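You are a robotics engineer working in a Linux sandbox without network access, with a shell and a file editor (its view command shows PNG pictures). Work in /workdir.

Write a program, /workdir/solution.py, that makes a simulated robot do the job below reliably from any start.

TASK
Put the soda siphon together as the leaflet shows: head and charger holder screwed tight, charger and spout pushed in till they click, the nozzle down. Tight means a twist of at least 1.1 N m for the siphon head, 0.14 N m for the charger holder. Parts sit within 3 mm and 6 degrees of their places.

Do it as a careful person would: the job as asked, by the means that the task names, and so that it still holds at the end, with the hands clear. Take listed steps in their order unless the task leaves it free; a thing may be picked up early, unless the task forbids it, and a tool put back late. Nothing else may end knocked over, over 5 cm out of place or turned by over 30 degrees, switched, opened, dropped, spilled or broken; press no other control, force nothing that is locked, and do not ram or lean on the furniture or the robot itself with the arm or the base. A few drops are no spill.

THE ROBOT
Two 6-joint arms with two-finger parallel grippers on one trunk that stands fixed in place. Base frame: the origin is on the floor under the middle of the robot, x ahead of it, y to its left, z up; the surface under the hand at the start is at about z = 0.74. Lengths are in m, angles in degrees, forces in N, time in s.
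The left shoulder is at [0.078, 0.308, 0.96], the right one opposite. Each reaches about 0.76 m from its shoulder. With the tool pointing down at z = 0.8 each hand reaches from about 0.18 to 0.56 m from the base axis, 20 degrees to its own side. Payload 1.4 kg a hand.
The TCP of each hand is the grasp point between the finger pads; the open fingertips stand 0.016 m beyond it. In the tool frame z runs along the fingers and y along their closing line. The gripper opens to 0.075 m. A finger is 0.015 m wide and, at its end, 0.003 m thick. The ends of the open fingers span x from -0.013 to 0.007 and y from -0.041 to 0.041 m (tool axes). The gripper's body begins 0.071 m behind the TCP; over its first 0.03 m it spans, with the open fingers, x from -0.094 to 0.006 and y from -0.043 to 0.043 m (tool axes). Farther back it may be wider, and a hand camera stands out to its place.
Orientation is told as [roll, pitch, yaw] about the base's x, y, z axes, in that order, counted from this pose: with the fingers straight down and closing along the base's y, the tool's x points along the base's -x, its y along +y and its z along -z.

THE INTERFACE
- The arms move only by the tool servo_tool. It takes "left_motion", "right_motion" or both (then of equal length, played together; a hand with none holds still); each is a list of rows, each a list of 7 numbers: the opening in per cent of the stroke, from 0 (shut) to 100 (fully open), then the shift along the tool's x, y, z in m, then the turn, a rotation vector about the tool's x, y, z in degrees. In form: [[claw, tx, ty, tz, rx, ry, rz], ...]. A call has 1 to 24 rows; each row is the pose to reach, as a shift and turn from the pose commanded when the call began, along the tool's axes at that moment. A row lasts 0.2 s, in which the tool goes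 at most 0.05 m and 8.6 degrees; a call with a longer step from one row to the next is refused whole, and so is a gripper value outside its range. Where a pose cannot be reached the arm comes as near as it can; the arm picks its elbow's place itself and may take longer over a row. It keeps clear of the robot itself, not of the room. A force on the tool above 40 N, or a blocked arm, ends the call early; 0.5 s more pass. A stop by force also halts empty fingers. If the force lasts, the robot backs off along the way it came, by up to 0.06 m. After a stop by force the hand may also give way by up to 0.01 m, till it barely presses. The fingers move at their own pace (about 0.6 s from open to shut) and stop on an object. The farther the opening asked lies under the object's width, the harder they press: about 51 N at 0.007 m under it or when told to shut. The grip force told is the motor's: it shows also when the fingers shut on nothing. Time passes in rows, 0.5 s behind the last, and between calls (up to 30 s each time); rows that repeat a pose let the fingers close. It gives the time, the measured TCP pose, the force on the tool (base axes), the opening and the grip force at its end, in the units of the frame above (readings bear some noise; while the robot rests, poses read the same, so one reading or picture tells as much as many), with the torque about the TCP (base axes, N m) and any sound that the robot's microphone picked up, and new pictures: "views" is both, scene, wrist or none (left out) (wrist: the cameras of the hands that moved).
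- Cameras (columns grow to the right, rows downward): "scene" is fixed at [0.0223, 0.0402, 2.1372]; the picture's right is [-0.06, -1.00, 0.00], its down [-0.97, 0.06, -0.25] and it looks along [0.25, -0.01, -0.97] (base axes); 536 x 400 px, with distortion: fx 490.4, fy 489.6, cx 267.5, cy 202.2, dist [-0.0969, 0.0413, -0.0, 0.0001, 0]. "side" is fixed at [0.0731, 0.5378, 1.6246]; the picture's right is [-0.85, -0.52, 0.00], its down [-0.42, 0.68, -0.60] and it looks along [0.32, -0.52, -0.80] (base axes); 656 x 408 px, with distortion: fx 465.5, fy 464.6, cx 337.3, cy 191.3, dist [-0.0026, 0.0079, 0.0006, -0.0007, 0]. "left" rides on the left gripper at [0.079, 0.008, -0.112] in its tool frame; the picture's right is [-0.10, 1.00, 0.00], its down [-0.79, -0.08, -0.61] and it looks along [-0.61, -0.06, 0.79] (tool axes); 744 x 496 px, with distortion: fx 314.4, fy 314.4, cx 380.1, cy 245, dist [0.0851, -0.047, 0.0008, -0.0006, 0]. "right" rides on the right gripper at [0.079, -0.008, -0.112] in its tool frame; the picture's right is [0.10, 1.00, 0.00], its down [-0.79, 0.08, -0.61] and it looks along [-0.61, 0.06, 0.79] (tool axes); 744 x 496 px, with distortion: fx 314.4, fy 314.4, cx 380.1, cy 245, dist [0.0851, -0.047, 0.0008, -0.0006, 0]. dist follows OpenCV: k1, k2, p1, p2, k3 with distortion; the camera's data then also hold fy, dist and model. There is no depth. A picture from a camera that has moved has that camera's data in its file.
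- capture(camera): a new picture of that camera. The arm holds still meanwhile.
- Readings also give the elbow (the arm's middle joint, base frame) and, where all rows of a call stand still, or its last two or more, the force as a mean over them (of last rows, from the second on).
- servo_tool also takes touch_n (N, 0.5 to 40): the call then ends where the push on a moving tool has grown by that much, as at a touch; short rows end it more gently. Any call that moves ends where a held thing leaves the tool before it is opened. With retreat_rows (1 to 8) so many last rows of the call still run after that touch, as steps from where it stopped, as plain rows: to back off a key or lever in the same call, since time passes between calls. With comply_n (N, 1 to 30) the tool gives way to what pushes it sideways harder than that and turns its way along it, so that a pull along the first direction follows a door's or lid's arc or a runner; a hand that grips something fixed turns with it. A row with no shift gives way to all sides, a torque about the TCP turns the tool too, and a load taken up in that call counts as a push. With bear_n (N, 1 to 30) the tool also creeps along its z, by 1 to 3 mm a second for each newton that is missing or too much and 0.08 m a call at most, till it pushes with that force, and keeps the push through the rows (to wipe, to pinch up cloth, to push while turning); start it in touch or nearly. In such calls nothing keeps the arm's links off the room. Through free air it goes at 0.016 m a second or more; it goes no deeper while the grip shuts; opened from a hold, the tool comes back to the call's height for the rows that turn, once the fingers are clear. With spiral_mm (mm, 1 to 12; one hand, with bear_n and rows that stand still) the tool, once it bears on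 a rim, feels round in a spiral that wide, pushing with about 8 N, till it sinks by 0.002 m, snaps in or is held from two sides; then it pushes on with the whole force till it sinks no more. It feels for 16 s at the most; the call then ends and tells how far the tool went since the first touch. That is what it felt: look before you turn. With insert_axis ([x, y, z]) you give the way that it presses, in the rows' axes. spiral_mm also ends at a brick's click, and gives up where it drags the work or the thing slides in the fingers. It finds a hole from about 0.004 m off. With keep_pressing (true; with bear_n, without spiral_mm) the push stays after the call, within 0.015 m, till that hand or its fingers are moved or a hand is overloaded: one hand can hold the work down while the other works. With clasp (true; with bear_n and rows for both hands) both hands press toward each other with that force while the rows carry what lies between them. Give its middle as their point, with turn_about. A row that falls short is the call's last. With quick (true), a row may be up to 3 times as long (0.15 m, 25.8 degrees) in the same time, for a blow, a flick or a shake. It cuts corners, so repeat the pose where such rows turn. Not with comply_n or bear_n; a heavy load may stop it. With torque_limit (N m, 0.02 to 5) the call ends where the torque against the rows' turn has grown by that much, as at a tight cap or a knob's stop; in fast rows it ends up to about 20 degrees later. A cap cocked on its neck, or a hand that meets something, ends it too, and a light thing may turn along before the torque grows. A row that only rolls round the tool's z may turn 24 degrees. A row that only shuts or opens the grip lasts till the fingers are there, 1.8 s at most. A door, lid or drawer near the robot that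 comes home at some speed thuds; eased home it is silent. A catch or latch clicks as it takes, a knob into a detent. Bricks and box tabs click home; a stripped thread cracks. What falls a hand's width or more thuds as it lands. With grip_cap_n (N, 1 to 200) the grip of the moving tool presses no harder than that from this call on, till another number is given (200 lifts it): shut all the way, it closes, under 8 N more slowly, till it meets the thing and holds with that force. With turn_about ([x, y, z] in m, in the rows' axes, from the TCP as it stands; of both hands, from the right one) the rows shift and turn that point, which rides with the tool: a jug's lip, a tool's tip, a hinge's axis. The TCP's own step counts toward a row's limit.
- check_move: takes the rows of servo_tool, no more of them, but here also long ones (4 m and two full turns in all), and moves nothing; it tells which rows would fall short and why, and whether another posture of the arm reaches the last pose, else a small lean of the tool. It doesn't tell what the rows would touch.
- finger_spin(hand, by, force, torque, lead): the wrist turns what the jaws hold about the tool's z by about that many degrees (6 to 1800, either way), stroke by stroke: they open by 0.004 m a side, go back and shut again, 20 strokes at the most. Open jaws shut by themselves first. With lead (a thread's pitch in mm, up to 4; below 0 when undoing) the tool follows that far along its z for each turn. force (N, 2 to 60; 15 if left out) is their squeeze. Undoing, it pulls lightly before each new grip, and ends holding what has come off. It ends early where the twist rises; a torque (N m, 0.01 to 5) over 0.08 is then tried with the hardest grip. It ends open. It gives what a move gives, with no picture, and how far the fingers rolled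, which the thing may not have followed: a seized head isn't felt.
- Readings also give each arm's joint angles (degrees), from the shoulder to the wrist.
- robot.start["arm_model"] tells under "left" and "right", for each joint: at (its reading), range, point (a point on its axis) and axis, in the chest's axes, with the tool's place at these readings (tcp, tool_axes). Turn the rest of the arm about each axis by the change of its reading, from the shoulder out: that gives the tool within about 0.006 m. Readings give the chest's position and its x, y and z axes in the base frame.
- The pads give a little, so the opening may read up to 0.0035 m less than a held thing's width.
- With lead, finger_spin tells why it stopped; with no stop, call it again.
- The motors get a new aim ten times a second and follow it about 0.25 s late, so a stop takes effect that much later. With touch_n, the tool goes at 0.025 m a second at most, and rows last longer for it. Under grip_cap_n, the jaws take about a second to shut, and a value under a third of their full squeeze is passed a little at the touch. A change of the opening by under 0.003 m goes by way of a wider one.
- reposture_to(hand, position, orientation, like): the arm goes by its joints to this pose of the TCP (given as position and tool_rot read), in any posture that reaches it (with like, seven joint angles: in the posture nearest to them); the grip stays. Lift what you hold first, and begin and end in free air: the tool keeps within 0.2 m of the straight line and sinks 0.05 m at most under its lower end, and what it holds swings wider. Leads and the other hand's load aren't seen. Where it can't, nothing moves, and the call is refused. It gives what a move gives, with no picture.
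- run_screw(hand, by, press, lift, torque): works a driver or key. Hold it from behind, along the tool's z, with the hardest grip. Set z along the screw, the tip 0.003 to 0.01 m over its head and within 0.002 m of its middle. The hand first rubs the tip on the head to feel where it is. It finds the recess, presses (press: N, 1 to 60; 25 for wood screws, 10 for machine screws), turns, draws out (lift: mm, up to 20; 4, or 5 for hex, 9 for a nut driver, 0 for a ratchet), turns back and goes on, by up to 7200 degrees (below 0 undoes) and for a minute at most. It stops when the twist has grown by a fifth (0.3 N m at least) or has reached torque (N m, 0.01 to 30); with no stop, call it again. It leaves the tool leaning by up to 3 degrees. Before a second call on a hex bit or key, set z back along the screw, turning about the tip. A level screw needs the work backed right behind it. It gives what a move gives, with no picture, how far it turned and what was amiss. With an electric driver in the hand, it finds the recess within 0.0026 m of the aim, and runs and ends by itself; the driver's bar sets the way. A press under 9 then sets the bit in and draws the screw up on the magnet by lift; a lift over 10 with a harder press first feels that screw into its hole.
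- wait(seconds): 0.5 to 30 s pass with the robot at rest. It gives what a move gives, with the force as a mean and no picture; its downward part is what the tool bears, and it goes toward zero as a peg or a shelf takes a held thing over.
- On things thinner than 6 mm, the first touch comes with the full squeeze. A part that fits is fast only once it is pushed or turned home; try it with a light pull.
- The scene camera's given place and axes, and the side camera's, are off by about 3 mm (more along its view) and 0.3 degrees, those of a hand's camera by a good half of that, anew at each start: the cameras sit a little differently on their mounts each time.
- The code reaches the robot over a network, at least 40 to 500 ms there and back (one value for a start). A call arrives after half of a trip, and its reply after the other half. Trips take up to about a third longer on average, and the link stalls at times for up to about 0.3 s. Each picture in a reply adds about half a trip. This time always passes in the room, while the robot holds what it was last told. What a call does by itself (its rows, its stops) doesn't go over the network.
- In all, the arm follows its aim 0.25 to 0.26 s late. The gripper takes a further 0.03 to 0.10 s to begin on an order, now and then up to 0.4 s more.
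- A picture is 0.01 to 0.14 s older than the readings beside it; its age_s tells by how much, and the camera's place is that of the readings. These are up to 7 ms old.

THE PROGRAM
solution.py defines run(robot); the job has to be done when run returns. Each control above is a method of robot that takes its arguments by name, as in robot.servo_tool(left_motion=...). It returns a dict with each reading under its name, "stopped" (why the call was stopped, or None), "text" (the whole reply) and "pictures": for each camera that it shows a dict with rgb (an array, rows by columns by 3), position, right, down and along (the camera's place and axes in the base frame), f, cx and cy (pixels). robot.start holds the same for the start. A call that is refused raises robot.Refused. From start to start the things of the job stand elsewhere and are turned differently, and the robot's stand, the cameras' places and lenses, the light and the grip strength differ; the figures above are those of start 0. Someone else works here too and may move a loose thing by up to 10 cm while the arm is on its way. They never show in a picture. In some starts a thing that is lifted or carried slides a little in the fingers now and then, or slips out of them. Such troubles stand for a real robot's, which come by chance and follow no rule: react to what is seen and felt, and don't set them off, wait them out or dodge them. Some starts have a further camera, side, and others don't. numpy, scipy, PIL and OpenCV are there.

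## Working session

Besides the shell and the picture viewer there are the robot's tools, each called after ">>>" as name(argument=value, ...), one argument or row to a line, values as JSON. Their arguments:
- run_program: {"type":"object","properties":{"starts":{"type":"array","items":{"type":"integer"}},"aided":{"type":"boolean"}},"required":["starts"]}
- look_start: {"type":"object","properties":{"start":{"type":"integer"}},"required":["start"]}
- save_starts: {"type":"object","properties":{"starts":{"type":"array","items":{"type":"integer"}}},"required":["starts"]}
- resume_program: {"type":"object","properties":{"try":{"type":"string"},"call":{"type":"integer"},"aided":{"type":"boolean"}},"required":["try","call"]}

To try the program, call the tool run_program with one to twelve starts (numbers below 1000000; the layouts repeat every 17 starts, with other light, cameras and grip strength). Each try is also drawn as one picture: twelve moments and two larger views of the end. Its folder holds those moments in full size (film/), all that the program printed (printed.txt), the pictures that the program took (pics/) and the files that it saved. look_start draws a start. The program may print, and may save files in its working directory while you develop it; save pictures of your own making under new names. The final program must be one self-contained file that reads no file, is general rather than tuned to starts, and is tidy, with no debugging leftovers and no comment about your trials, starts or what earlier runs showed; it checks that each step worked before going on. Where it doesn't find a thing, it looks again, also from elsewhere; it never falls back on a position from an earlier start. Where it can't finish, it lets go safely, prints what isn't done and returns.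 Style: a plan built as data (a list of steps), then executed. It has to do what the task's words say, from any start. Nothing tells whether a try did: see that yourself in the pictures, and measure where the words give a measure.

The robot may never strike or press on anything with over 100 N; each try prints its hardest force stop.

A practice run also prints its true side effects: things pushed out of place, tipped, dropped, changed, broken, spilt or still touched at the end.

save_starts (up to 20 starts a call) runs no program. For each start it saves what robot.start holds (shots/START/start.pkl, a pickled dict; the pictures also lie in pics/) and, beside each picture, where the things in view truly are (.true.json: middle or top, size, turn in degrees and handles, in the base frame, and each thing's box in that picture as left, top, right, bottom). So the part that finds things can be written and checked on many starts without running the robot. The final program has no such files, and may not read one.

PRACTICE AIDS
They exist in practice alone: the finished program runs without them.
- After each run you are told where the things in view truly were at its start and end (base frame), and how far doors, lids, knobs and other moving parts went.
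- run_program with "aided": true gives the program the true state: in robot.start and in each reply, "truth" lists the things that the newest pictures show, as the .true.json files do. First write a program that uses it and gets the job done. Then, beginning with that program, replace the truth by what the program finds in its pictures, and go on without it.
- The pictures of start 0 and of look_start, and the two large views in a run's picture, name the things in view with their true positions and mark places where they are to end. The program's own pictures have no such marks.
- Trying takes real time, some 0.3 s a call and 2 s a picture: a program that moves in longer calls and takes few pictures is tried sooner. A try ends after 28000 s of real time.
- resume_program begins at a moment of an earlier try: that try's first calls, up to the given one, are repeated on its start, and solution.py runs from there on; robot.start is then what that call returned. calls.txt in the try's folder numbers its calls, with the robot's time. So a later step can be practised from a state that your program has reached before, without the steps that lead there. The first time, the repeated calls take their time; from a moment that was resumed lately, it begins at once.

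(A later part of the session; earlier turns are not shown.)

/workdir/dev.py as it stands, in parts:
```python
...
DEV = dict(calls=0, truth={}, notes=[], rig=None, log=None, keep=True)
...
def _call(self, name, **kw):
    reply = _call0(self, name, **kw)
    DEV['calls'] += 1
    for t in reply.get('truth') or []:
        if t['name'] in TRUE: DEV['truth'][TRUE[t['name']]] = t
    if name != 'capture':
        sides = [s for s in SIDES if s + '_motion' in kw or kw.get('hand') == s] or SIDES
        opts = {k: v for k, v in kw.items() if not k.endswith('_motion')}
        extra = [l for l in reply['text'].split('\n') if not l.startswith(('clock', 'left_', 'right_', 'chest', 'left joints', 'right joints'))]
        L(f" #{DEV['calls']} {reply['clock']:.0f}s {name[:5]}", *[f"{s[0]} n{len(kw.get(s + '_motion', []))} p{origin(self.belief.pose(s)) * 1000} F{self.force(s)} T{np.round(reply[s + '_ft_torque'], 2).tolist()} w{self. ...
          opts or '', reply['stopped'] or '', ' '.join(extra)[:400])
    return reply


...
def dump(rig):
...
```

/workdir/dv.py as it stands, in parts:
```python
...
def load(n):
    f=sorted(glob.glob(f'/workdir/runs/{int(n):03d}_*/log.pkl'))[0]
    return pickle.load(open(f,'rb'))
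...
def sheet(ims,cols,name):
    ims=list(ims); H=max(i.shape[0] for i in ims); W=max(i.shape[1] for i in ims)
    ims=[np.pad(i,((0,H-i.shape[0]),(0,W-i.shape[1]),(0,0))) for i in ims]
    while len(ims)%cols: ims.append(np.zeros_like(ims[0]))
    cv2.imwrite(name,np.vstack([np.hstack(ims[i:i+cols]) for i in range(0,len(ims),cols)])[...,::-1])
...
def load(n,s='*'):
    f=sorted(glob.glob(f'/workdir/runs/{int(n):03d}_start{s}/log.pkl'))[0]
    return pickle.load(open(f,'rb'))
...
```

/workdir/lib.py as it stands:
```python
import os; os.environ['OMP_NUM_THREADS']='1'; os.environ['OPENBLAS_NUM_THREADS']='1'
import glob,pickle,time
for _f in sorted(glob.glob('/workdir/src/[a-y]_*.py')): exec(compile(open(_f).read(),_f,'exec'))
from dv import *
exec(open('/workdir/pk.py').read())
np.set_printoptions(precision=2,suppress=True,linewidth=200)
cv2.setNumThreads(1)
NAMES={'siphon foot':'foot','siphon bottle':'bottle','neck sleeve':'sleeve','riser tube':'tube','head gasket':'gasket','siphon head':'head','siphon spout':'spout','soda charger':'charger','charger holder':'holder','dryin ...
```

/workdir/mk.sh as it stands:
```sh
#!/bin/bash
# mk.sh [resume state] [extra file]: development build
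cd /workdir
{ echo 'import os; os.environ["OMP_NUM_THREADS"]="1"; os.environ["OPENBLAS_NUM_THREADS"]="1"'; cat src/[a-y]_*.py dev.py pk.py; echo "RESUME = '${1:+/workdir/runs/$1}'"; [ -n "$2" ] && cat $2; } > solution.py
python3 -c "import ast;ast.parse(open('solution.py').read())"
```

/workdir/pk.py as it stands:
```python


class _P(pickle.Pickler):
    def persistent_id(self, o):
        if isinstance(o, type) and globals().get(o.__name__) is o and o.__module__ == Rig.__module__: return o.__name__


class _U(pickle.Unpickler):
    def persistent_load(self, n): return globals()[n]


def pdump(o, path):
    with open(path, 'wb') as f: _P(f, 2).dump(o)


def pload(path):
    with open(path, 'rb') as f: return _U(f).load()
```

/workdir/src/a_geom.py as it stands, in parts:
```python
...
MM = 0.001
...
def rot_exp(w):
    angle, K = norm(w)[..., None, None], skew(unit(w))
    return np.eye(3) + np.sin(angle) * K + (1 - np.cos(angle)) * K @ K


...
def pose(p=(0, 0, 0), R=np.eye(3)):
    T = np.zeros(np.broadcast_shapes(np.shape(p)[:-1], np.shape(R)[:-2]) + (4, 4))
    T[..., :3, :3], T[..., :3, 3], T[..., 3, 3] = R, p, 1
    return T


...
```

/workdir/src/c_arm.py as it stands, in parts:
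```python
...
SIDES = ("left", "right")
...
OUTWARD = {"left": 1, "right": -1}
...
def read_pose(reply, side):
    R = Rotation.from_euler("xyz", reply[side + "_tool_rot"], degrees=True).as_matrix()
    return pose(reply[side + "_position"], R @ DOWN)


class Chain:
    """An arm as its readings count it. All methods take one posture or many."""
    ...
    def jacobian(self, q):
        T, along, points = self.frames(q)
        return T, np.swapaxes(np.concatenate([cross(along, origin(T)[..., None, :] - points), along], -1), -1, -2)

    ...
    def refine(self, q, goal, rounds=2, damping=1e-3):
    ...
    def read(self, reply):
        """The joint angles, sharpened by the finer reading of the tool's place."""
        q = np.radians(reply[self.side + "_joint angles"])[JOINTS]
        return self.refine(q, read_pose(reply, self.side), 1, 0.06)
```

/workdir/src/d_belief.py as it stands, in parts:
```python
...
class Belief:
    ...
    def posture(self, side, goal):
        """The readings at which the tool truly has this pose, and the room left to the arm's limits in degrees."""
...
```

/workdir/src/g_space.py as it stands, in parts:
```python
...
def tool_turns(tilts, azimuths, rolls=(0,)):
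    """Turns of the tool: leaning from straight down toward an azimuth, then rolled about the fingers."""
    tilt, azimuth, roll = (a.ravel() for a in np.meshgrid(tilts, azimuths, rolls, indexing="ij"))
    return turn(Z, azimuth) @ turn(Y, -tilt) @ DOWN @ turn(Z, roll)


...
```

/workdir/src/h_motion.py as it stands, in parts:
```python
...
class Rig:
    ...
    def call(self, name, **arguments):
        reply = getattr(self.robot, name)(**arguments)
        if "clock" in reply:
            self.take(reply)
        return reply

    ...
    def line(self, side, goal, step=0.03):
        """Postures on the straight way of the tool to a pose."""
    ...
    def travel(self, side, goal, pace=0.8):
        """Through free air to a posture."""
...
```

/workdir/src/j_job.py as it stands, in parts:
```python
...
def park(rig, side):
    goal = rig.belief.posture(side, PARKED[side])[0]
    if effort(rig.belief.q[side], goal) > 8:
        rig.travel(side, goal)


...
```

```bash
cd /workdir && sed -n '/step 1/,$p' runs/008_start9/log.txt | cut -c1-230 | head -150
```

```text
== step 1 centre_foot [] after call 20 real 38s cpu 17
 #21 44s servo l n21 p[380.7 -45.7 828. ] F[-9.1  8.6 -1.5] T[0.03, -0.12, 0.01] w27.0/0   
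 #22 LOOK l left+0.58/1 gask+0.62/3 foot+0.73/1 bloc+0.78/2 tube+0.65/1 slee+0.68/1 char+0.58/0 head+0.51/0 spou+0.50/0
 #23 47s servo l n5 p[369.8 -38.9 777.1] F[-0.1  0.8  1.5] T[-0.02, 0.08, -0.03] w27.0/0   
   go miss [-3.2  4.4 -1.4] 1.1deg
 #24 LOOK l left+0.45/1 gask+0.50/2 foot+0.73/2 bloc+0.81/2 tube+0.60/1 slee+0.57/1 char+0.50/1 spou+0.47/1
 #25 48s servo l n3 p[373.8 -42.5 766.7] F[-0.7  1.5  2.2] T[0.07, -0.03, 0.04] w27.0/0   
 #26 50s servo l n2 p[373.4 -42.4 765.4] F[-1.7  2.3  1.6] T[0.05, -0.06, -0.01] w27.0/0   
 #27 50s servo l n2 p[374.4 -43.2 766.1] F[ 3.1 -1.4 -0.4] T[0.04, 0.0, -0.03] w27.0/0   
 #28 52s servo l n2 p[373.3 -42.5 766.4] F[-3.   3.2 -1. ] T[-0.01, -0.06, -0.07] w27.0/0   
 #29 53s servo l n2 p[378.  -47.3 770.5] F[ 0.7 -0.1 -0.1] T[0.07, 0.02, -0.02] w27.0/0   
   go miss [ 5.  -3.8  4.1] 1.1deg
 #30 54s servo l n2 p[378.3 -47.2 771.3] F[ 3.9 -0.7  2.2] T[0.12, -0.07, 0.01] w8.4/58   
 #31 56s servo l n5 p[370.9 -39.7 795.5] F[ 0.8 -0.3 -3.7] T[0.0, -0.06, -0.04] w7.1/58   
   go miss [ -7.4   7.6 -20.9] 3.2deg
 #32 LOOK l left+0.40/2 gask+0.61/1 foot+0.46/3 bloc+0.81/2 tube+0.65/1 slee+0.69/2 char+0.57/1
     foot in hand [  0.1 -36.5  27.3] ax [ -0.1   3.3 -57.2]
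 #33 58s servo l n6 p[332.3  -5.8 787.3] F[ 6.1 -5.6 -1.9] T[0.02, 0.11, 0.05] w7.1/58   
 #34 LOOK l left+0.39/2 gask+0.55/1 foot+0.72/4 bloc+0.77/1 tube+0.67/0 slee+0.69/1 char+0.53/0 spou+0.58/1
     foot in hand [  0.7 -36.2  26.8] ax [ -1.1   9.1 -56.6]
 #35 60s servo l n5 p[332.6 -13.6 784.9] F[-3.8  7.3  0.8] T[-0.06, 0.02, -0.02] w7.1/58   
 #36 61s servo l n2 p[330.  -10.7 777.3] F[-4.6  4.8  0.1] T[-0.06, 0.01, 0.05] w7.1/57   
 #37 62s servo l n2 p[333.4 -13.4 776.9] F[-5.4  3.9  1.4] T[0.09, -0.01, 0.01] w7.1/58   
 #38 63s servo l n2 p[327.8  -6.5 774.2] F[-1.3  2.2  2.2] T[0.0, -0.04, 0.06] w7.1/59   
 #39 64s servo l n2 p[332.  -11.6 774.8] F[-5.2  6.6  0. ] T[0.04, -0.01, -0.04] w7.1/58   
   go miss [ 0.6 -1.  -1.4] 0.4deg
 #40 65s servo l n2 p[332.7 -12.4 773.2] F[-2.3  0.6  2.5] T[0.07, -0.06, 0.08] w7.1/58   
   go miss [ 1.3 -1.8  2. ] 0.4deg
 #41 66s servo l n2 p[332.8 -12.3 773.2] F[-1.3  0.8  2.8] T[0.01, -0.01, 0.04] w19.0/0   
 #42 68s servo l n5 p[332.  -17.2 806.6] F[ 0.3  1.6 -3.2] T[-0.01, -0.04, -0.04] w19.0/0   
   go miss [ 2.3  0.7 -6.1] 0.6deg
 #43 LOOK l left+0.60/1 gask+0.53/0 foot+0.71/1 bloc+0.81/1 tube+0.61/0 slee+0.67/1 char+0.59/1 spou+0.50/0
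    foot on None [321.9 -42.9 740. ] tilt 0.0 yaw 0 true [0.31, -0.056, 0.751] z[0.74, 0.762] tilt 0 yaw -176.0
== step 2 fit ['bottle'] after call 43 real 74s cpu 19
 #44 70s servo l n2 p[334.8 -19.  849.5] F[ 0.2  0.3 -1.3] T[-0.01, -0.11, -0.01] w54.8/0   
 #45 74s servo l n18 p[432.2 247.8 958.2] F[ 5.3 -2.9  1.9] T[0.05, -0.1, 0.06] w54.8/0   
 #46 LOOK l left+0.49/1 bott+0.50/2 gask+0.55/1 foot+0.72/1 tube+0.51/1 slee+0.59/1 char+0.57/1 head+0.58/1
 #47 76s servo l n5 p[431.9 248.8 914.4] F[1.3 0.4 2.2] T[0.03, 0.04, -0.05] w54.8/0   
   go miss [-0.7  1.4  2.4] 0.3deg
 #48 LOOK l left+0.55/1 bott+0.46/1 foot+0.81/2 tube+0.55/1 slee+0.61/1 char+0.56/2 head+0.55/1
 #49 78s servo l n3 p[433.2 246.4 901. ] F[0.8 1.3 2.8] T[-0.07, 0.1, -0.05] w54.8/0   
 #50 79s servo l n2 p[433.3 246.4 900.5] F[0.  0.4 2.2] T[-0.04, 0.08, 0.09] w54.8/0   
 #51 80s servo l n2 p[433.  246.9 900.2] F[0.1 0.1 1.4] T[-0.1, -0.04, 0.06] w54.8/0   
   go miss [ 0.1 -0.5  0.2] 0.3deg
 #52 81s servo l n2 p[432.9 246.7 900.1] F[-3.   0.1  2.7] T[-0.13, -0.06, 0.01] w34.9/58   
 #53 83s servo l n7 p[429.9 247.6 932.4] F[-0.2 -1.4 -5.8] T[0.0, -0.03, 0.02] w34.9/58   
   go miss [ -2.9   0.8 -12.8] 1.7deg
 #54 LOOK l left+0.43/1 bott+0.46/1 gask+0.64/1 foot+0.75/1 tube+0.57/0 slee+0.73/0 char+0.57/0 head+0.55/1
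     bottle in hand [  1.2  -0.5 159.5] ax [ -0.1   0.2 -57.3] to seat [103.6 293.2  29.9] 1.9deg sd [18.5  6.6  1. ]
 #55 87s servo l n11 p[ 315.6  -37.3 1018.9] F[-3.2  5.4 -6.2] T[0.0, -0.1, 0.02] w34.9/58   
 #56 88s servo l n4 p[322.7 -43.4 944.8] F[-4.3  5.3 -4. ] T[0.0, 0.13, 0.07] w34.9/58   
 #57 LOOK l left+0.16/0 bott+0.44/1 foot+0.72/0 bloc+0.72/1 slee+0.65/1 hold+0.51/1 spou+0.41/0
     bottle in hand [  1.4  -0.6 159.1] ax [ -0.1   0.2 -57.3] to seat [ 2.4 -0.2 42.9] 0.5deg sd [0.8 0.7 0.9]
 #58 90s servo l n3 p[324.2 -43.9 927.8] F[-0.2  2.2  0.1] T[-0.01, 0.12, -0.02] w34.9/58   
 #59 91s servo l n2 p[322.8 -43.5 923.5] F[ 3.4 -4.4 -2.7] T[0.01, 0.01, -0.03] w34.9/58   
 #60 92s servo l n2 p[322.3 -43.2 923.8] F[ 0.   3.  -4.6] T[-0.02, -0.03, 0.04] w34.9/58   
 #61 93s servo l n2 p[321.7 -43.9 924.8] F[-0.6  2.1 -4.8] T[0.0, -0.06, 0.02] w34.9/58   
 #62 94s servo l n2 p[319.7 -44.2 922.6] F[ 4.3 -4.6 -1.4] T[0.04, 0.02, 0.07] w34.9/58   
   go miss [-1.  -0.  -2.5] 0.3deg
 #63 LOOK l left+0.17/0 bott+0.49/0 foot+0.69/2 bloc+0.73/2 slee+0.59/1
     bottle in hand [  1.4  -0.5 159. ] ax [ -0.1   0.1 -57.3] to seat [-0.1  1.6 20.1] 0.3deg sd [0.6 0.5 0.8]
 #64 95s servo l n2 p[321.6 -44.4 925.5] F[-0.9  2.1 -4.9] T[-0.01, -0.02, -0.05] w34.9/58   
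 #65 96s servo l n2 p[320.7 -44.9 924.9] F[ 2.1 -2.8 -2. ] T[0.01, -0.02, -0.07] w34.9/59   
 #66 98s servo l n2 p[321.2 -44.4 924.9] F[ 0.6 -0.5 -3.1] T[-0.03, -0.06, -0.04] w34.9/58   
 #67 98s servo l n2 p[321.2 -44.4 925. ] F[ 0.5 -0.2 -2.8] T[0.04, -0.04, -0.04] w34.9/58   
 #68 100s servo l n2 p[321.1 -44.5 925.1] F[ 1.9 -2.  -2.5] T[0.01, -0.04, -0.05] w34.9/58   
   go miss [ 0.7 -0.1  0. ] 0.2deg
 #69 LOOK l left+0.18/0 bott+0.49/0 foot+0.70/1 bloc+0.73/2 slee+0.61/1 hold+0.52/1 spou+0.39/0
     bottle in hand [  1.4  -0.5 159. ] ax [ -0.1   0.1 -57.3] to seat [ 1.  -0.2 22.9] 0.2deg sd [0.5 0.5 0.7]
 #70 101s servo l n2 p[321.4 -44.4 924.9] F[ 1.4 -3.2 -1.9] T[0.0, -0.02, -0.03] w34.9/58   
 #71 102s servo l n2 p[320.6 -44.7 925. ] F[ 2.8 -2.6 -1.9] T[0.01, -0.05, -0.06] w34.9/58   
 #72 103s servo l n2 p[321.4 -44.  925.1] F[ 2.8 -5.1 -0.6] T[0.04, -0.04, -0.01] w34.9/58   
 #73 104s servo l n2 p[319.6 -43.5 922.8] F[ 3.2 -5.4 -2. ] T[0.06, 0.01, 0.0] w34.9/58   
 #74 105s servo l n2 p[320.5 -44.3 924.5] F[-0.8  2.7 -5.9] T[-0.03, -0.03, 0.03] w34.9/58   
   go miss [ 0.   0.  -0.5] 0.2deg
 #75 LOOK l left+0.17/0 bott+0.49/0 foot+0.70/1 bloc+0.73/0 slee+0.61/1 hold+0.52/1 spou+0.34/0
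     bottle in hand [  1.4  -0.5 159. ] ax [ -0.1   0.1 -57.3] to seat [ 0.4  0.3 22.5] 0.2deg sd [0.4 0.4 0.6]
 #76 107s servo l n5 p[321.6 -44.1 914.4] F[ 0.9 -1.1 -0.1] T[0.07, -0.04, -0.03] w34.9/58   
   go miss [1.2 0.1 1.4] 0.2deg
 #77 LOOK l left+0.17/0 bott+0.48/0 foot+0.72/2 bloc+0.73/3 slee+0.60/1
     bottle in hand [  1.4  -0.5 159. ] ax [ -0.1   0.1 -57.3] to seat [ 1.1 -0.5 12.6] 0.2deg sd [0.4 0.4 0.6]
 #78 109s servo l n3 p[320.5 -43.3 904.8] F[ 1.4 -3.   4.4] T[0.06, 0.22, -0.07] w34.9/58   
   go miss [-0.1  0.8  5.8] 0.2deg
 #79 LOOK l left+0.18/0 bott+0.49/1 foot+0.71/0 bloc+0.74/1 slee+0.61/1
     bottle in hand [  1.5  -0.5 159. ] ax [ -0.1   0.1 -57.3] to seat [0.3 0.8 3. ] 0.2deg sd [0.4 0.4 0.6]
 #80 110s servo l n2 p[322.1 -45.8 904.6] F[-1.1  2.1  0.4] T[0.01, 0.05, -0.06] w47.1/0   
 #81 112s servo l n6 p[321.8 -46.3 947.3] F[-0.6  0.7 -2.9] T[-0.06, -0.01, -0.03] w47.1/0   
   go miss [ 0.2 -0.9  2.7] 0.1deg
 #82 LOOK l left+0.17/0 bott+0.49/0 foot+0.72/0 bloc+0.72/1 slee+0.62/1 hold+0.42/0 spou+0.43/1
    foot on None [321.7 -43.5 740. ] tilt 0.0 yaw 0 true [0.31, -0.056, 0.751] z[0.74, 0.762] tilt 0 yaw -176.0
    bottle on foot [0.5 0.9 5.3] tilt 0.4 yaw -45 true [0.31, -0.055, 0.827] z[0.745, 0.91] tilt 0 yaw 42.0
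== step 3 fit ['sleeve'] after call 82 real 124s cpu 22
 #83 118s servo l n24 p[ 296.   320.3 1011.5] F[ 3.8 -0.6  2.5] T[0.06, 0.06, -0.02] w47.1/0   
 #84 120s servo l n6 p[ 249.5  350.4 1006.5] F[ 3.4 -0.2  3.2] T[0.08, 0.06, -0.07] w47.1/0   
 #85 122s servo r n7 p[ 378.9 -254.3  998.8] F[-5.6 -0.8 -4.1] T[0.02, -0.02, 0.06] w55.0/0   
 #86 126s servo r n14 p[359.   74.7 863.4] F[-6.4 -8.3 -1. ] T[-0.02, 0.12, 0.07] w55.0/0   
 #87 LOOK r righ+0.54/1 bott+0.48/2 gask+0.49/1 foot+0.60/1 tube+0.69/0 slee+0.61/1 char+0.52/0
 #88 128s servo r n5 p[360.   76.5 815.5] F[-1.3  0.6  1.5] T[-0.1, 0.0, -0.04] w55.0/0   
   go miss [-1.9  3.4 -0.2] 0.2deg
 #89 LOOK r righ+0.59/1 bott?0.35/2 gask+0.50/2 foot+0.64/2 tube+0.68/0 slee+0.50/2
 #90 129s servo r n3 p[363.9  73.8 804.4] F[-1.   0.7  2.1] T[-0.07, 0.05, -0.06] w55.0/0   
 #91 130s servo r n2 p[362.3  70.7 802. ] F[-1.3 -0.2  1.7] T[0.03, -0.11, -0.04] w55.0/0   
 #92 131s servo r n2 p[362.8  69.3 798.9] F[ 4.7  6.  -1.5] T[-0.07, 0.0, -0.07] w55.0/0   
 #93 132s servo r n2 p[364.   71.8 800.4] F[-0.3 -1.4 -3. ] T[-0.01, -0.04, -0.03] w55.0/0   
 #94 133s servo r n2 p[365.3  73.5 803.8] F[-1.2 -1.3 -3.1] T[0.04, -0.05, -0.06] w55.0/0   
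   go miss [ 1.8  1.1 -0.1] 0.2deg
 #95 135s servo r n2 p[365.2  73.3 804.2] F[-0.4 -1.3  0.2] T[0.0, -0.08, 0.01] w33.6/58   
 #96 137s servo r n5 p[366.7  74.7 843.3] F[-0.1 -0.7 -3.6] T[0.03, -0.07, -0.06] w33.6/59   
   go miss [ 1.4  1.5 -5.8] 0.2deg
 #97 LOOK r righ+0.54/1 bott+0.48/1 foot+0.61/1 slee+0.48/1 char+0.56/1 head+0.42/1
     sleeve in hand [10.5  0.9 64.1] ax [-10.   -0.8 -56.4] to seat [-48.6 116.  -81.6] 0.6deg sd [10.1  4.2  0.8]
 #98 141s servo r n15 p[ 354.4   -6.4 1077.7] F[ 1.3  0.8 -1.8] T[0.04, -0.1, -0.07] w33.6/58   
 #99 142s servo r n5 p[322.6 -43.2 998.1] F[-1.  -0.6  0.2] T[0.02, -0.07, -0.07] w33.6/58   
 #100 LOOK r righ+0.61/1 bott+0.51/1 gask+0.63/1 foot+0.76/1 tube+0.59/0 slee+0.44/0 head+0.51/1
     sleeve in hand [11.   0.2 63.8] ax [-10.3  -0.2 -56.4] to seat [ 4.8  2.5 73.4] 1.1deg sd [0.6 0.8 0.9]
 #101 144s servo r n4 p[320.8 -43.7 979.2] F[6.3 4.5 2.4] T[-0.12, 0.01, 0.05] w33.6/58   
 #102 145s servo r n2 p[319.3 -42.2 977.4] F[4.2 4.9 2.4] T[-0.09, -0.01, -0.07] w33.6/58   
 #103 146s servo r n2 p[320.3 -42.3 977.4] F[ 1.1  0.5 -2. ] T[0.0, 0.08, 0.03] w33.6/58   
 #104 147s servo r n2 p[320.7 -42.8 977.6] F[ 1.4  0.5 -2.8] T[0.03, -0.01, 0.08] w33.6/58   
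 #105 148s servo r n2 p[320.7 -42.7 977.8] F[-0.6 -0.9 -3.1] T[-0.04, -0.08, 0.01] w33.6/58   
   go miss [ 1.   0.  -1.1] 0.1deg
 #106 LOOK r righ+0.56/1 bott+0.48/1 gask+0.57/0 foot+0.72/1 tube+0.52/0 slee+0.45/0 head+0.44/1
     sleeve in hand [11.1  0.2 63.7] ax [-10.3  -0.2 -56.4] to seat [ 1.   0.5 53. ] 0.1deg sd [0.4 0.6 0.8]
 #107 150s servo r n2 p[320.1 -43.6 977.4] F[5.1 4.2 2. ] T[0.02, -0.07, 0.06] w33.6/58   
 #108 151s servo r n2 p[320.2 -43.6 977.6] F[-1.6 -0.8 -3.2] T[0.07, -0.08, -0.08] w33.6/58   
 #109 152s servo r n2 p[321.3 -42.5 978.8] F[-0.2 -0.4 -3.3] T[-0.06, 0.0, -0.07] w33.6/58   
 #110 153s servo r n2 p[320.4 -43.6 977.6] F[4.6 2.3 1. ] T[0.07, -0.01, 0.07] w33.6/58   
 #111 154s servo r n2 p[320.2 -43.7 977.5] F[-0.3 -0.8 -2.9] T[-0.01, -0.08, 0.06] w33.6/57   
   go miss [ 0.3 -1.  -1.4] 0.3deg
 #112 LOOK r righ+0.57/1 bott+0.49/1 gask+0.59/0 foot+0.76/1 tube+0.59/0 slee+0.45/0 head+0.47/1
     sleeve in hand [11.1  0.2 63.8] ax [-10.3  -0.2 -56.4] to seat [ 0.9 -0.9 52.6] 0.2deg sd [0.4 0.5 0.7]
 #113 155s servo r n2 p[320.2 -43.6 977.7] F[ 0.   0.2 -1.7] T[0.0, -0.02, -0.04] w33.6/58   
 #114 156s servo r n2 p[320.  -43.2 977.8] F[ 0.1 -1.3 -2.8] T[0.0, -0.02, 0.06] w33.6/58   
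 #115 157s servo r n2 p[320.  -43.1 977.9] F[ 1.6  1.9 -0.3] T[0.0, 0.04, -0.02] w33.6/58   
 #116 158s servo r n2 p[320.  -43.1 978. ] F[ 0.8  0.6 -1.5] T[0.05, 0.03, -0.01] w33.6/58   
 #117 159s servo r n2 p[320.1 -42.9 978. ] F[-0.2 -0.3 -2.1] T[0.05, 0.02, -0.01] w33.6/57   
   go miss [ 0.  -0.2 -0.9] 0.1deg
 #118 LOOK r righ+0.59/1 bott+0.50/1 gask+0.58/1 foot+0.76/1 tube+0.57/1 slee+0.46/0 head+0.47/1
     sleeve in hand [11.2  0.2 63.8] ax [-10.3  -0.2 -56.4] to seat [ 0.2 -0.4 53.1] 0.1deg sd [0.3 0.4 0.6]
 #119 161s servo r n2 p[320.  -43.1 978.3] F[ 1.3 -0.3 -1.7] T[0.04, 0.0, 0.0] w33.6/59   
 #120 162s servo r n2 p[320.1 -43.1 978.4] F[-4.5 -3.8 -3.2] T[0.04, 0.05, -0.03] w33.6/58   
 #121 163s servo r n2 p[320.1 -43.1 978.4] F[-2.8 -3.  -2.4] T[0.05, 0.01, 0.06] w33.6/58   
 #122 164s servo r n2 p[320.1 -43.  978.5] F[-3.4 -3.  -2.2] T[0.03, 0.01, 0.04] w33.6/58   
 #123 165s servo r n2 p[320.1 -42.9 978.5] F[-2.3 -2.8 -1.8] T[0.06, -0.02, 0.09] w33.6/58   
   go miss [-0.1 -0.2 -0.5] 0.1deg
 #124 LOOK r righ+0.59/1 bott+0.48/1 gask+0.62/1 foot+0.75/1 tube+0.53/1 slee+0.46/0 head+0.48/1
     sleeve in hand [11.2  0.2 63.8] ax [-10.3  -0.2 -56.4] to seat [ 0.1 -0.1 53.6] 0.0deg sd [0.3 0.4 0.6]
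 #125 167s servo r n5 p[320.  -42.7 968.5] F[4.2 4.  1.4] T[-0.02, 0.07, 0.04] w33.6/58   
   go miss [-0.2  0.1  1.5] 0.1deg
 #126 LOOK r righ+0.62/1 bott+0.51/1 gask+0.65/0 foot+0.75/1 tube+0.58/0 slee+0.38/1 head+0.46/1
```

```bash
cd /workdir && python3 - <<'E'
s=open('dev.py').read()
s=s.replace("    if name != 'capture':\n","    if name != 'capture':\n        with open('calls.pkl', 'ab') as f: pickle.dump((DEV['calls'], name, kw, {k: v for k, v in reply.items() if k != 'pictures'}, dict(self.belief.q)), f)\n")
open('dev.py','w').write(s)
E
cat > x1.py <<'E'
def steps(rig):
    pickle.dump({k:v for k,v in rig.robot.start.items() if k!='pictures'},open('start.pkl','wb'))
    rng=np.random.default_rng(1)
    for side in SIDES: park(rig,side)
    for side in SIDES: rig.travel(side,rig.belief.posture(side,pose((0.4,0.2*OUTWARD[side],0.97),tool_turns([15],[0])[0]))[0])
    def mv(d,r=(0,0,0),n=1,rest=1,claw=100):
        rows=[[claw]+list(np.array(d)*MM*i/n)+list(np.array(r)*i/n) for i in range(1,n+1)]; rows+=[rows[-1]]*rest
        rig.call('servo_tool',left_motion=rows,right_motion=rows)
    for ax in np.eye(3):
        for sg,n in ((1,10),(-1,14),(1,6)):
            for i in range(n): mv(ax*sg*1.2)
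    rig.call('wait',seconds=2)
    for i in range(50):
        s=rng.choice([1,3,8]); mv(rng.normal(0,s,3),np.clip(rng.normal(0,s/3,3),-4,4),n=int(rng.choice([1,3])),rest=int(rng.choice([0,1,3])))
        if i%6==0: rig.call('wait',seconds=1)
        if i%10==5: mv((0,0,0),claw=30)
PLAN=[(steps,)]
E
./mk.sh "" x1.py
```

```text
(no output)
```

>>> run_program(
  starts=[9,4],
)

```text
start 9: the program ran to its end; ended at 189 s after 159 calls; force stops 0; side effects: none; picture: runs/009_start9/film.png
truly, at the start (base frame, m): siphon foot middle [0.353, -0.092, 0.751], turned -178.0 degrees; siphon bottle middle [0.427, 0.233, 0.822], turned 85.0 degrees; neck sleeve middle [0.356, 0.059, 0.768], turned 2.0 degrees; riser tube middle [0.474, 0.074, 0.75], turned 96.0 degrees; head gasket middle [0.452, 0.011, 0.743], turned -97.0 degrees; siphon head middle [0.501, -0.13, 0.774], turned -139.0 degrees; siphon spout middle [0.392, -0.32, 0.778], turned -90.0 degrees; soda charger middle [0.494, -0.406, 0.772], turned 161.0 degrees; charger holder middle [0.327, -0.415, 0.777], turned 116.0 degrees; ice block middle [0.31, 0.47, 0.757], turned -96.0 degrees; drying block middle [0.39, -0.27, 0.76], turned -90.0 degrees; gold strainer lid middle [0.415, 0.43, 0.764], turned -90.0 degrees; ice dish middle [0.31, 0.5, 0.744], turned -90.0 degrees; ice block middle [0.31, 0.53, 0.757], turned -82.0 degrees; gold shaker tin middle [0.415, 0.535, 0.795], turned -90.0 degrees; gold shaker cap middle [0.51, 0.43, 0.751], turned -90.0 degrees
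truly, at the end (base frame, m): siphon foot middle [0.353, -0.092, 0.751], turned -178.0 degrees; siphon bottle middle [0.427, 0.233, 0.822], turned 85.0 degrees; neck sleeve middle [0.356, 0.059, 0.768], turned 2.0 degrees; riser tube middle [0.474, 0.074, 0.75], turned 96.0 degrees; head gasket middle [0.452, 0.011, 0.743], turned -97.0 degrees; siphon head middle [0.501, -0.13, 0.774], turned -139.0 degrees; siphon spout middle [0.392, -0.32, 0.778], turned -90.0 degrees; soda charger middle [0.494, -0.406, 0.772], turned 161.0 degrees; charger holder middle [0.327, -0.415, 0.777], turned 116.0 degrees; drying block middle [0.39, -0.27, 0.76], turned -90.0 degrees; gold strainer lid middle [0.415, 0.43, 0.764], turned -90.0 degrees; leaflet middle [0.694, -0.07, 0.873], turned -90.0 degrees; gold shaker cap middle [0.51, 0.43, 0.751], turned -90.0 degrees; ice block middle [0.31, 0.47, 0.757], turned -96.0 degrees; garnish tin middle [0.295, -0.59, 0.752], turned -90.0 degrees

start 4: the program ran to its end; ended at 208 s after 159 calls; force stops 0; side effects: none; picture: runs/009_start4/film.png
truly, at the start (base frame, m): siphon foot middle [0.364, -0.025, 0.751], turned -167.0 degrees; siphon bottle middle [0.482, 0.119, 0.822], turned 11.0 degrees; neck sleeve middle [0.265, -0.057, 0.768], turned 164.0 degrees; riser tube middle [0.513, -0.473, 0.75], turned -177.0 degrees; head gasket middle [0.276, 0.126, 0.743], turned -23.0 degrees; siphon head middle [0.46, -0.204, 0.774], turned -73.0 degrees; siphon spout middle [0.351, -0.302, 0.778], turned -90.0 degrees; soda charger middle [0.347, -0.11, 0.772], turned 10.0 degrees; charger holder middle [0.232, -0.269, 0.777], turned -88.0 degrees; drying block middle [0.349, -0.252, 0.76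], turned -90.0 degrees; leaflet middle [0.644, -0.12, 0.873], turned -90.0 degrees; garnish tin middle [0.245, -0.64, 0.752], turned -90.0 degrees; gold strainer lid middle [0.365, 0.38, 0.764], turned -90.0 degrees
truly, at the end (base frame, m): siphon foot middle [0.364, -0.025, 0.751], turned -167.0 degrees; siphon bottle middle [0.482, 0.119, 0.822], turned 11.0 degrees; neck sleeve middle [0.265, -0.057, 0.768], turned 164.0 degrees; riser tube middle [0.513, -0.473, 0.75], turned -177.0 degrees; head gasket middle [0.276, 0.126, 0.743], turned -23.0 degrees; siphon head middle [0.46, -0.204, 0.774], turned -73.0 degrees; siphon spout middle [0.351, -0.302, 0.778], turned -90.0 degrees; soda charger middle [0.347, -0.11, 0.772], turned 10.0 degrees; charger holder middle [0.232, -0.269, 0.777], turned -88.0 degrees; drying block middle [0.349, -0.252, 0.76], turned -90.0 degrees; leaflet middle [0.644, -0.12, 0.873], turned -90.0 degrees; gold strainer lid middle [0.365, 0.38, 0.764], turned -90.0 degrees; gold shaker cap middle [0.46, 0.38, 0.751], turned -90.0 degrees; ice block middle [0.26, 0.42, 0.757], turned -96.0 degrees; gold shaker tin middle [0.365, 0.485, 0.795], turned -90.0 degrees; ice dish middle [0.26, 0.45, 0.744], turned -90.0 degrees
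```

```bash
cd /workdir && cat >> dv.py <<'E'
def calls(d):
    f=open(f'/workdir/runs/{d}/calls.pkl','rb'); out=[]
    while True:
        try: out.append(pickle.load(f))
        except EOFError: return out
def plot(series,name,W=1400,h=150):
    ims=[]
    for title,ys in series:
        im=np.full((h,W,3),255,np.uint8); ys=np.atleast_2d(ys); lo,hi=ys.min(),ys.max(); hi=max(hi,lo+1e-9)
        f=lambda y:(h-8-(y-lo)/(hi-lo)*(h-16))
        cv2.line(im,(0,int(f(0))),(W,int(f(0))),(200,200,200))
        for y,c in zip(ys,[(255,0,0),(0,0,255),(0,150,0),(0,0,0)]):
            p=np.c_[np.linspace(5,W-5,len(y)),f(y)].astype(np.int32); cv2.polylines(im,[p],False,c)
            for u in p: cv2.circle(im,tuple(u.tolist()),1,c,-1)
        cv2.putText(im,f'{title} {lo:.2f}..{hi:.2f}',(5,12),0,0.45,(0,0,0)); im[-1]=0; ims.append(im)
    cv2.imwrite(name,np.vstack(ims)[...,::-1])
E
cat > an20.py <<'E'
from lib import *
import sys
d=sys.argv[1]; side=sys.argv[2]
st=pickle.load(open(f'runs/{d}/start.pkl','rb')); C=calls(d); ch=Chain(st,side)
T=read_pose(st,side); Q=[];QC=[];TAU=[]
for n,name,kw,o,q in C:
    rows=kw.get(side+'_motion')
    if rows: T=T@pose(rows[-1][1:4],rot_exp(np.radians(rows[-1][4:])))
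    q=q[side]; qc=ch.refine(q,T,6); J=ch.jacobian(q)[1]
    Q.append(q);QC.append(qc);TAU.append(J.T@np.r_[o.get(side+'_mean force',o[side+'_force']),o[side+'_ft_torque']])
Q,QC,TAU=np.degrees(Q)[4:],np.degrees(QC)[4:],np.array(TAU)[4:]
S=[]
for j in range(6):
    lag=QC[:,j]-Q[:,j]; k=np.polyfit(lag,TAU[:,j],1); print(j,k,np.std(np.polyval(k,lag)-TAU[:,j]))
    S.append((f'j{j} q-q0(red) lag(blue) tau/k(green)',[Q[:,j]-Q[0,j],lag,(TAU[:,j]-k[1])/k[0]] if j<3 else [lag,lag]))
plot(S,'v/p.png')
E
python3 an20.py 009_start9 left
```

```text
0 [-0.67  0.02] 0.18846004548998518
1 [0.5  0.17] 0.48478855415684896
2 [-2.11 -0.82] 0.4848910007729757
3 [ 1.4  -0.27] 0.7340992325243462
4 [-0.02 -0.01] 0.14438774847058283
5 [-0.17  0.01] 0.0800395054757202
```

View /workdir/v/p.png

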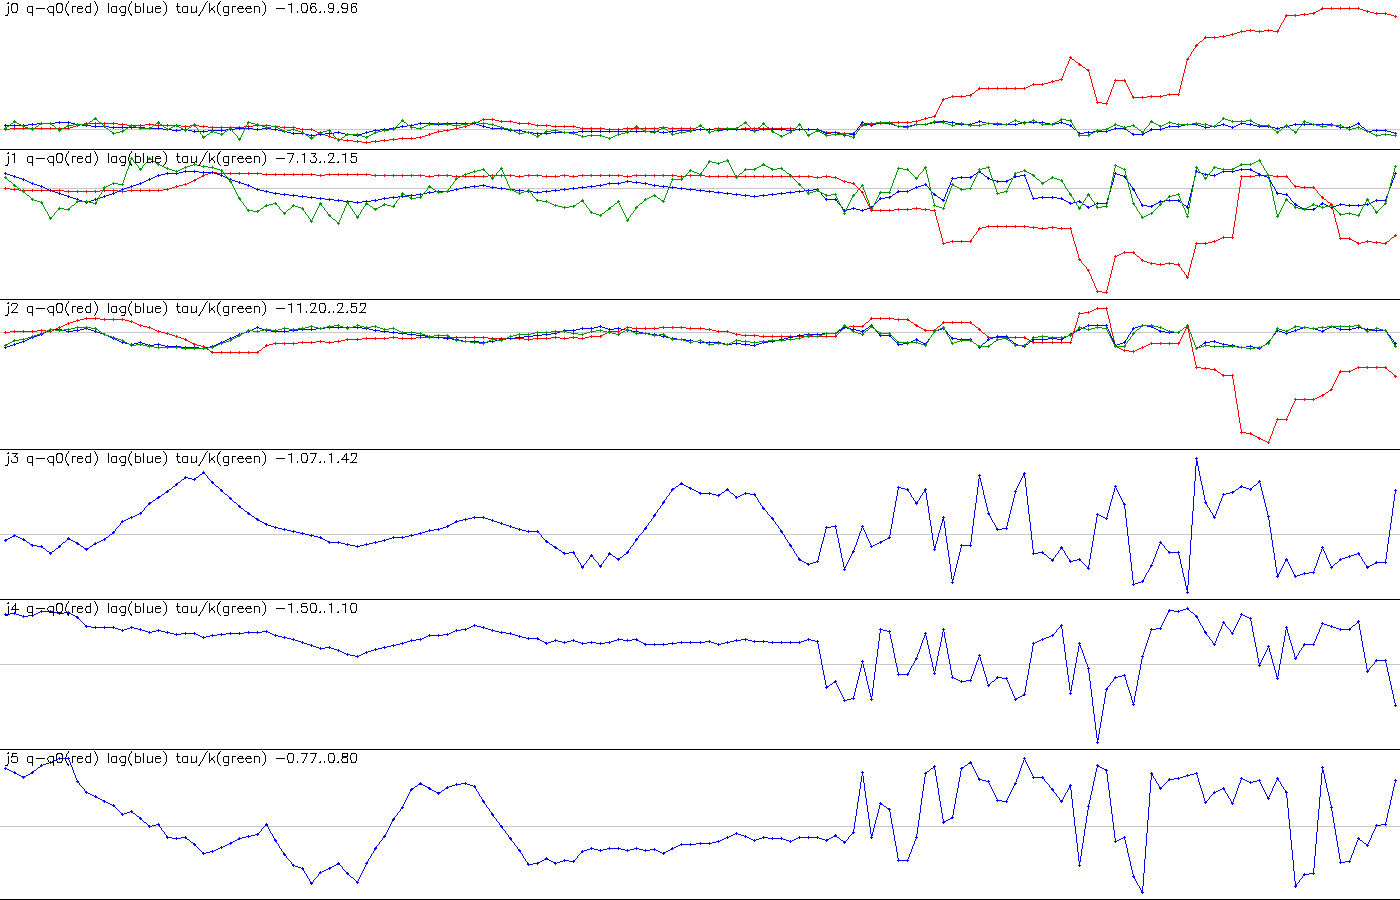

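```bash
cd /workdir && cat > an21.py <<'E'
from lib import *
ims=[]
for d,side in [('009_start9','left'),('009_start9','right'),('009_start4','left'),('009_start4','right')]:
    st=pickle.load(open(f'runs/{d}/start.pkl','rb')); C=calls(d); ch=Chain(st,side)
    T=read_pose(st,side); Q=[];QC=[];F=[];K=[]
    for n,name,kw,o,q in C:
        rows=kw.get(side+'_motion')
        if rows: T=T@pose(rows[-1][1:4],rot_exp(np.radians(rows[-1][4:])))
        q=q[side]; qc=ch.refine(q,T,6); J=ch.jacobian(q)[1]
        Q.append(q);QC.append(qc); F.append(np.r_[o.get(side+'_mean force',o[side+'_force']),o[side+'_ft_torque']]); K.append(0 if name=='wait' else 1 if not rows else 2 if len(rows)>1 and rows[-1]==rows[-2] else 3)
    Q,QC,F,K=np.degrees(Q),np.degrees(QC),np.array(F),np.array(K); lag=(QC-Q)[1:]; dq=np.diff(Q,axis=0); K=K[1:]
    print(d,side,'wait creep',np.abs(dq[K==0]).max(0),'mean lag moving +',[round(float(np.median(lag[dq[:,j]>.15,j])),2) for j in range(6)],'-',[round(float(np.median(lag[dq[:,j]<-.15,j])),2) for j in range(6)])
    A=np.c_[lag[4:94],np.ones(90)]; k=np.linalg.lstsq(A,F[5:95],rcond=None)[0]; print('  resid',np.std(A@k-F[5:95],0))
    for j in range(6):
        im=np.full((220,230,3),255,np.uint8); cv2.line(im,(115,0),(115,220),(200,)*3); cv2.line(im,(0,110),(230,110),(200,)*3); im[-1]=0; im[:,-1]=0
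        for i in range(len(dq)):
            cv2.circle(im,(int(115+np.arcsinh(dq[i,j]*6)*25),int(110-lag[i,j]*60)),1,[(0,0,0),(0,0,0),(255,0,0) if i<94 else (0,0,255),(0,170,0)][K[i]],-1)
        ims.append(im)
sheet(ims,6,'v/p.png')
E
python3 an21.py
```

```text
009_start9 left wait creep [0.07 0.06 0.05 0.07 1.03 0.07] mean lag moving + [0.37, 1.16, 0.35, 0.76, 0.73, 0.5] - [-0.33, -1.15, -1.27, -0.47, -0.48, -0.47]
  resid [0.88 0.53 0.64 0.02 0.02 0.02]
009_start9 right wait creep [0.03 0.11 0.19 0.88 0.91 0.12] mean lag moving + [0.35, 0.67, 0.73, 0.65, 0.58, 0.64] - [-0.41, -0.92, -0.85, -0.9, -0.68, -0.72]
  resid [1.04 0.53 0.62 0.02 0.02 0.02]
009_start4 left wait creep [0.22 0.04 0.06 0.05 0.17 0.4 ] mean lag moving + [0.48, 0.93, 0.71, 0.56, 0.58, 0.52] - [-0.27, -1.31, -0.95, -0.62, -0.55, -0.41]
  resid [0.93 0.62 0.68 0.02 0.02 0.02]
009_start4 right wait creep [0.04 0.05 0.06 0.23 0.15 0.2 ] mean lag moving + [0.23, 0.79, 0.65, 0.5, 0.6, 0.59] - [-0.35, -0.89, -0.91, -0.66, -0.58, -0.51]
  resid [0.96 0.65 0.67 0.02 0.02 0.02]
```

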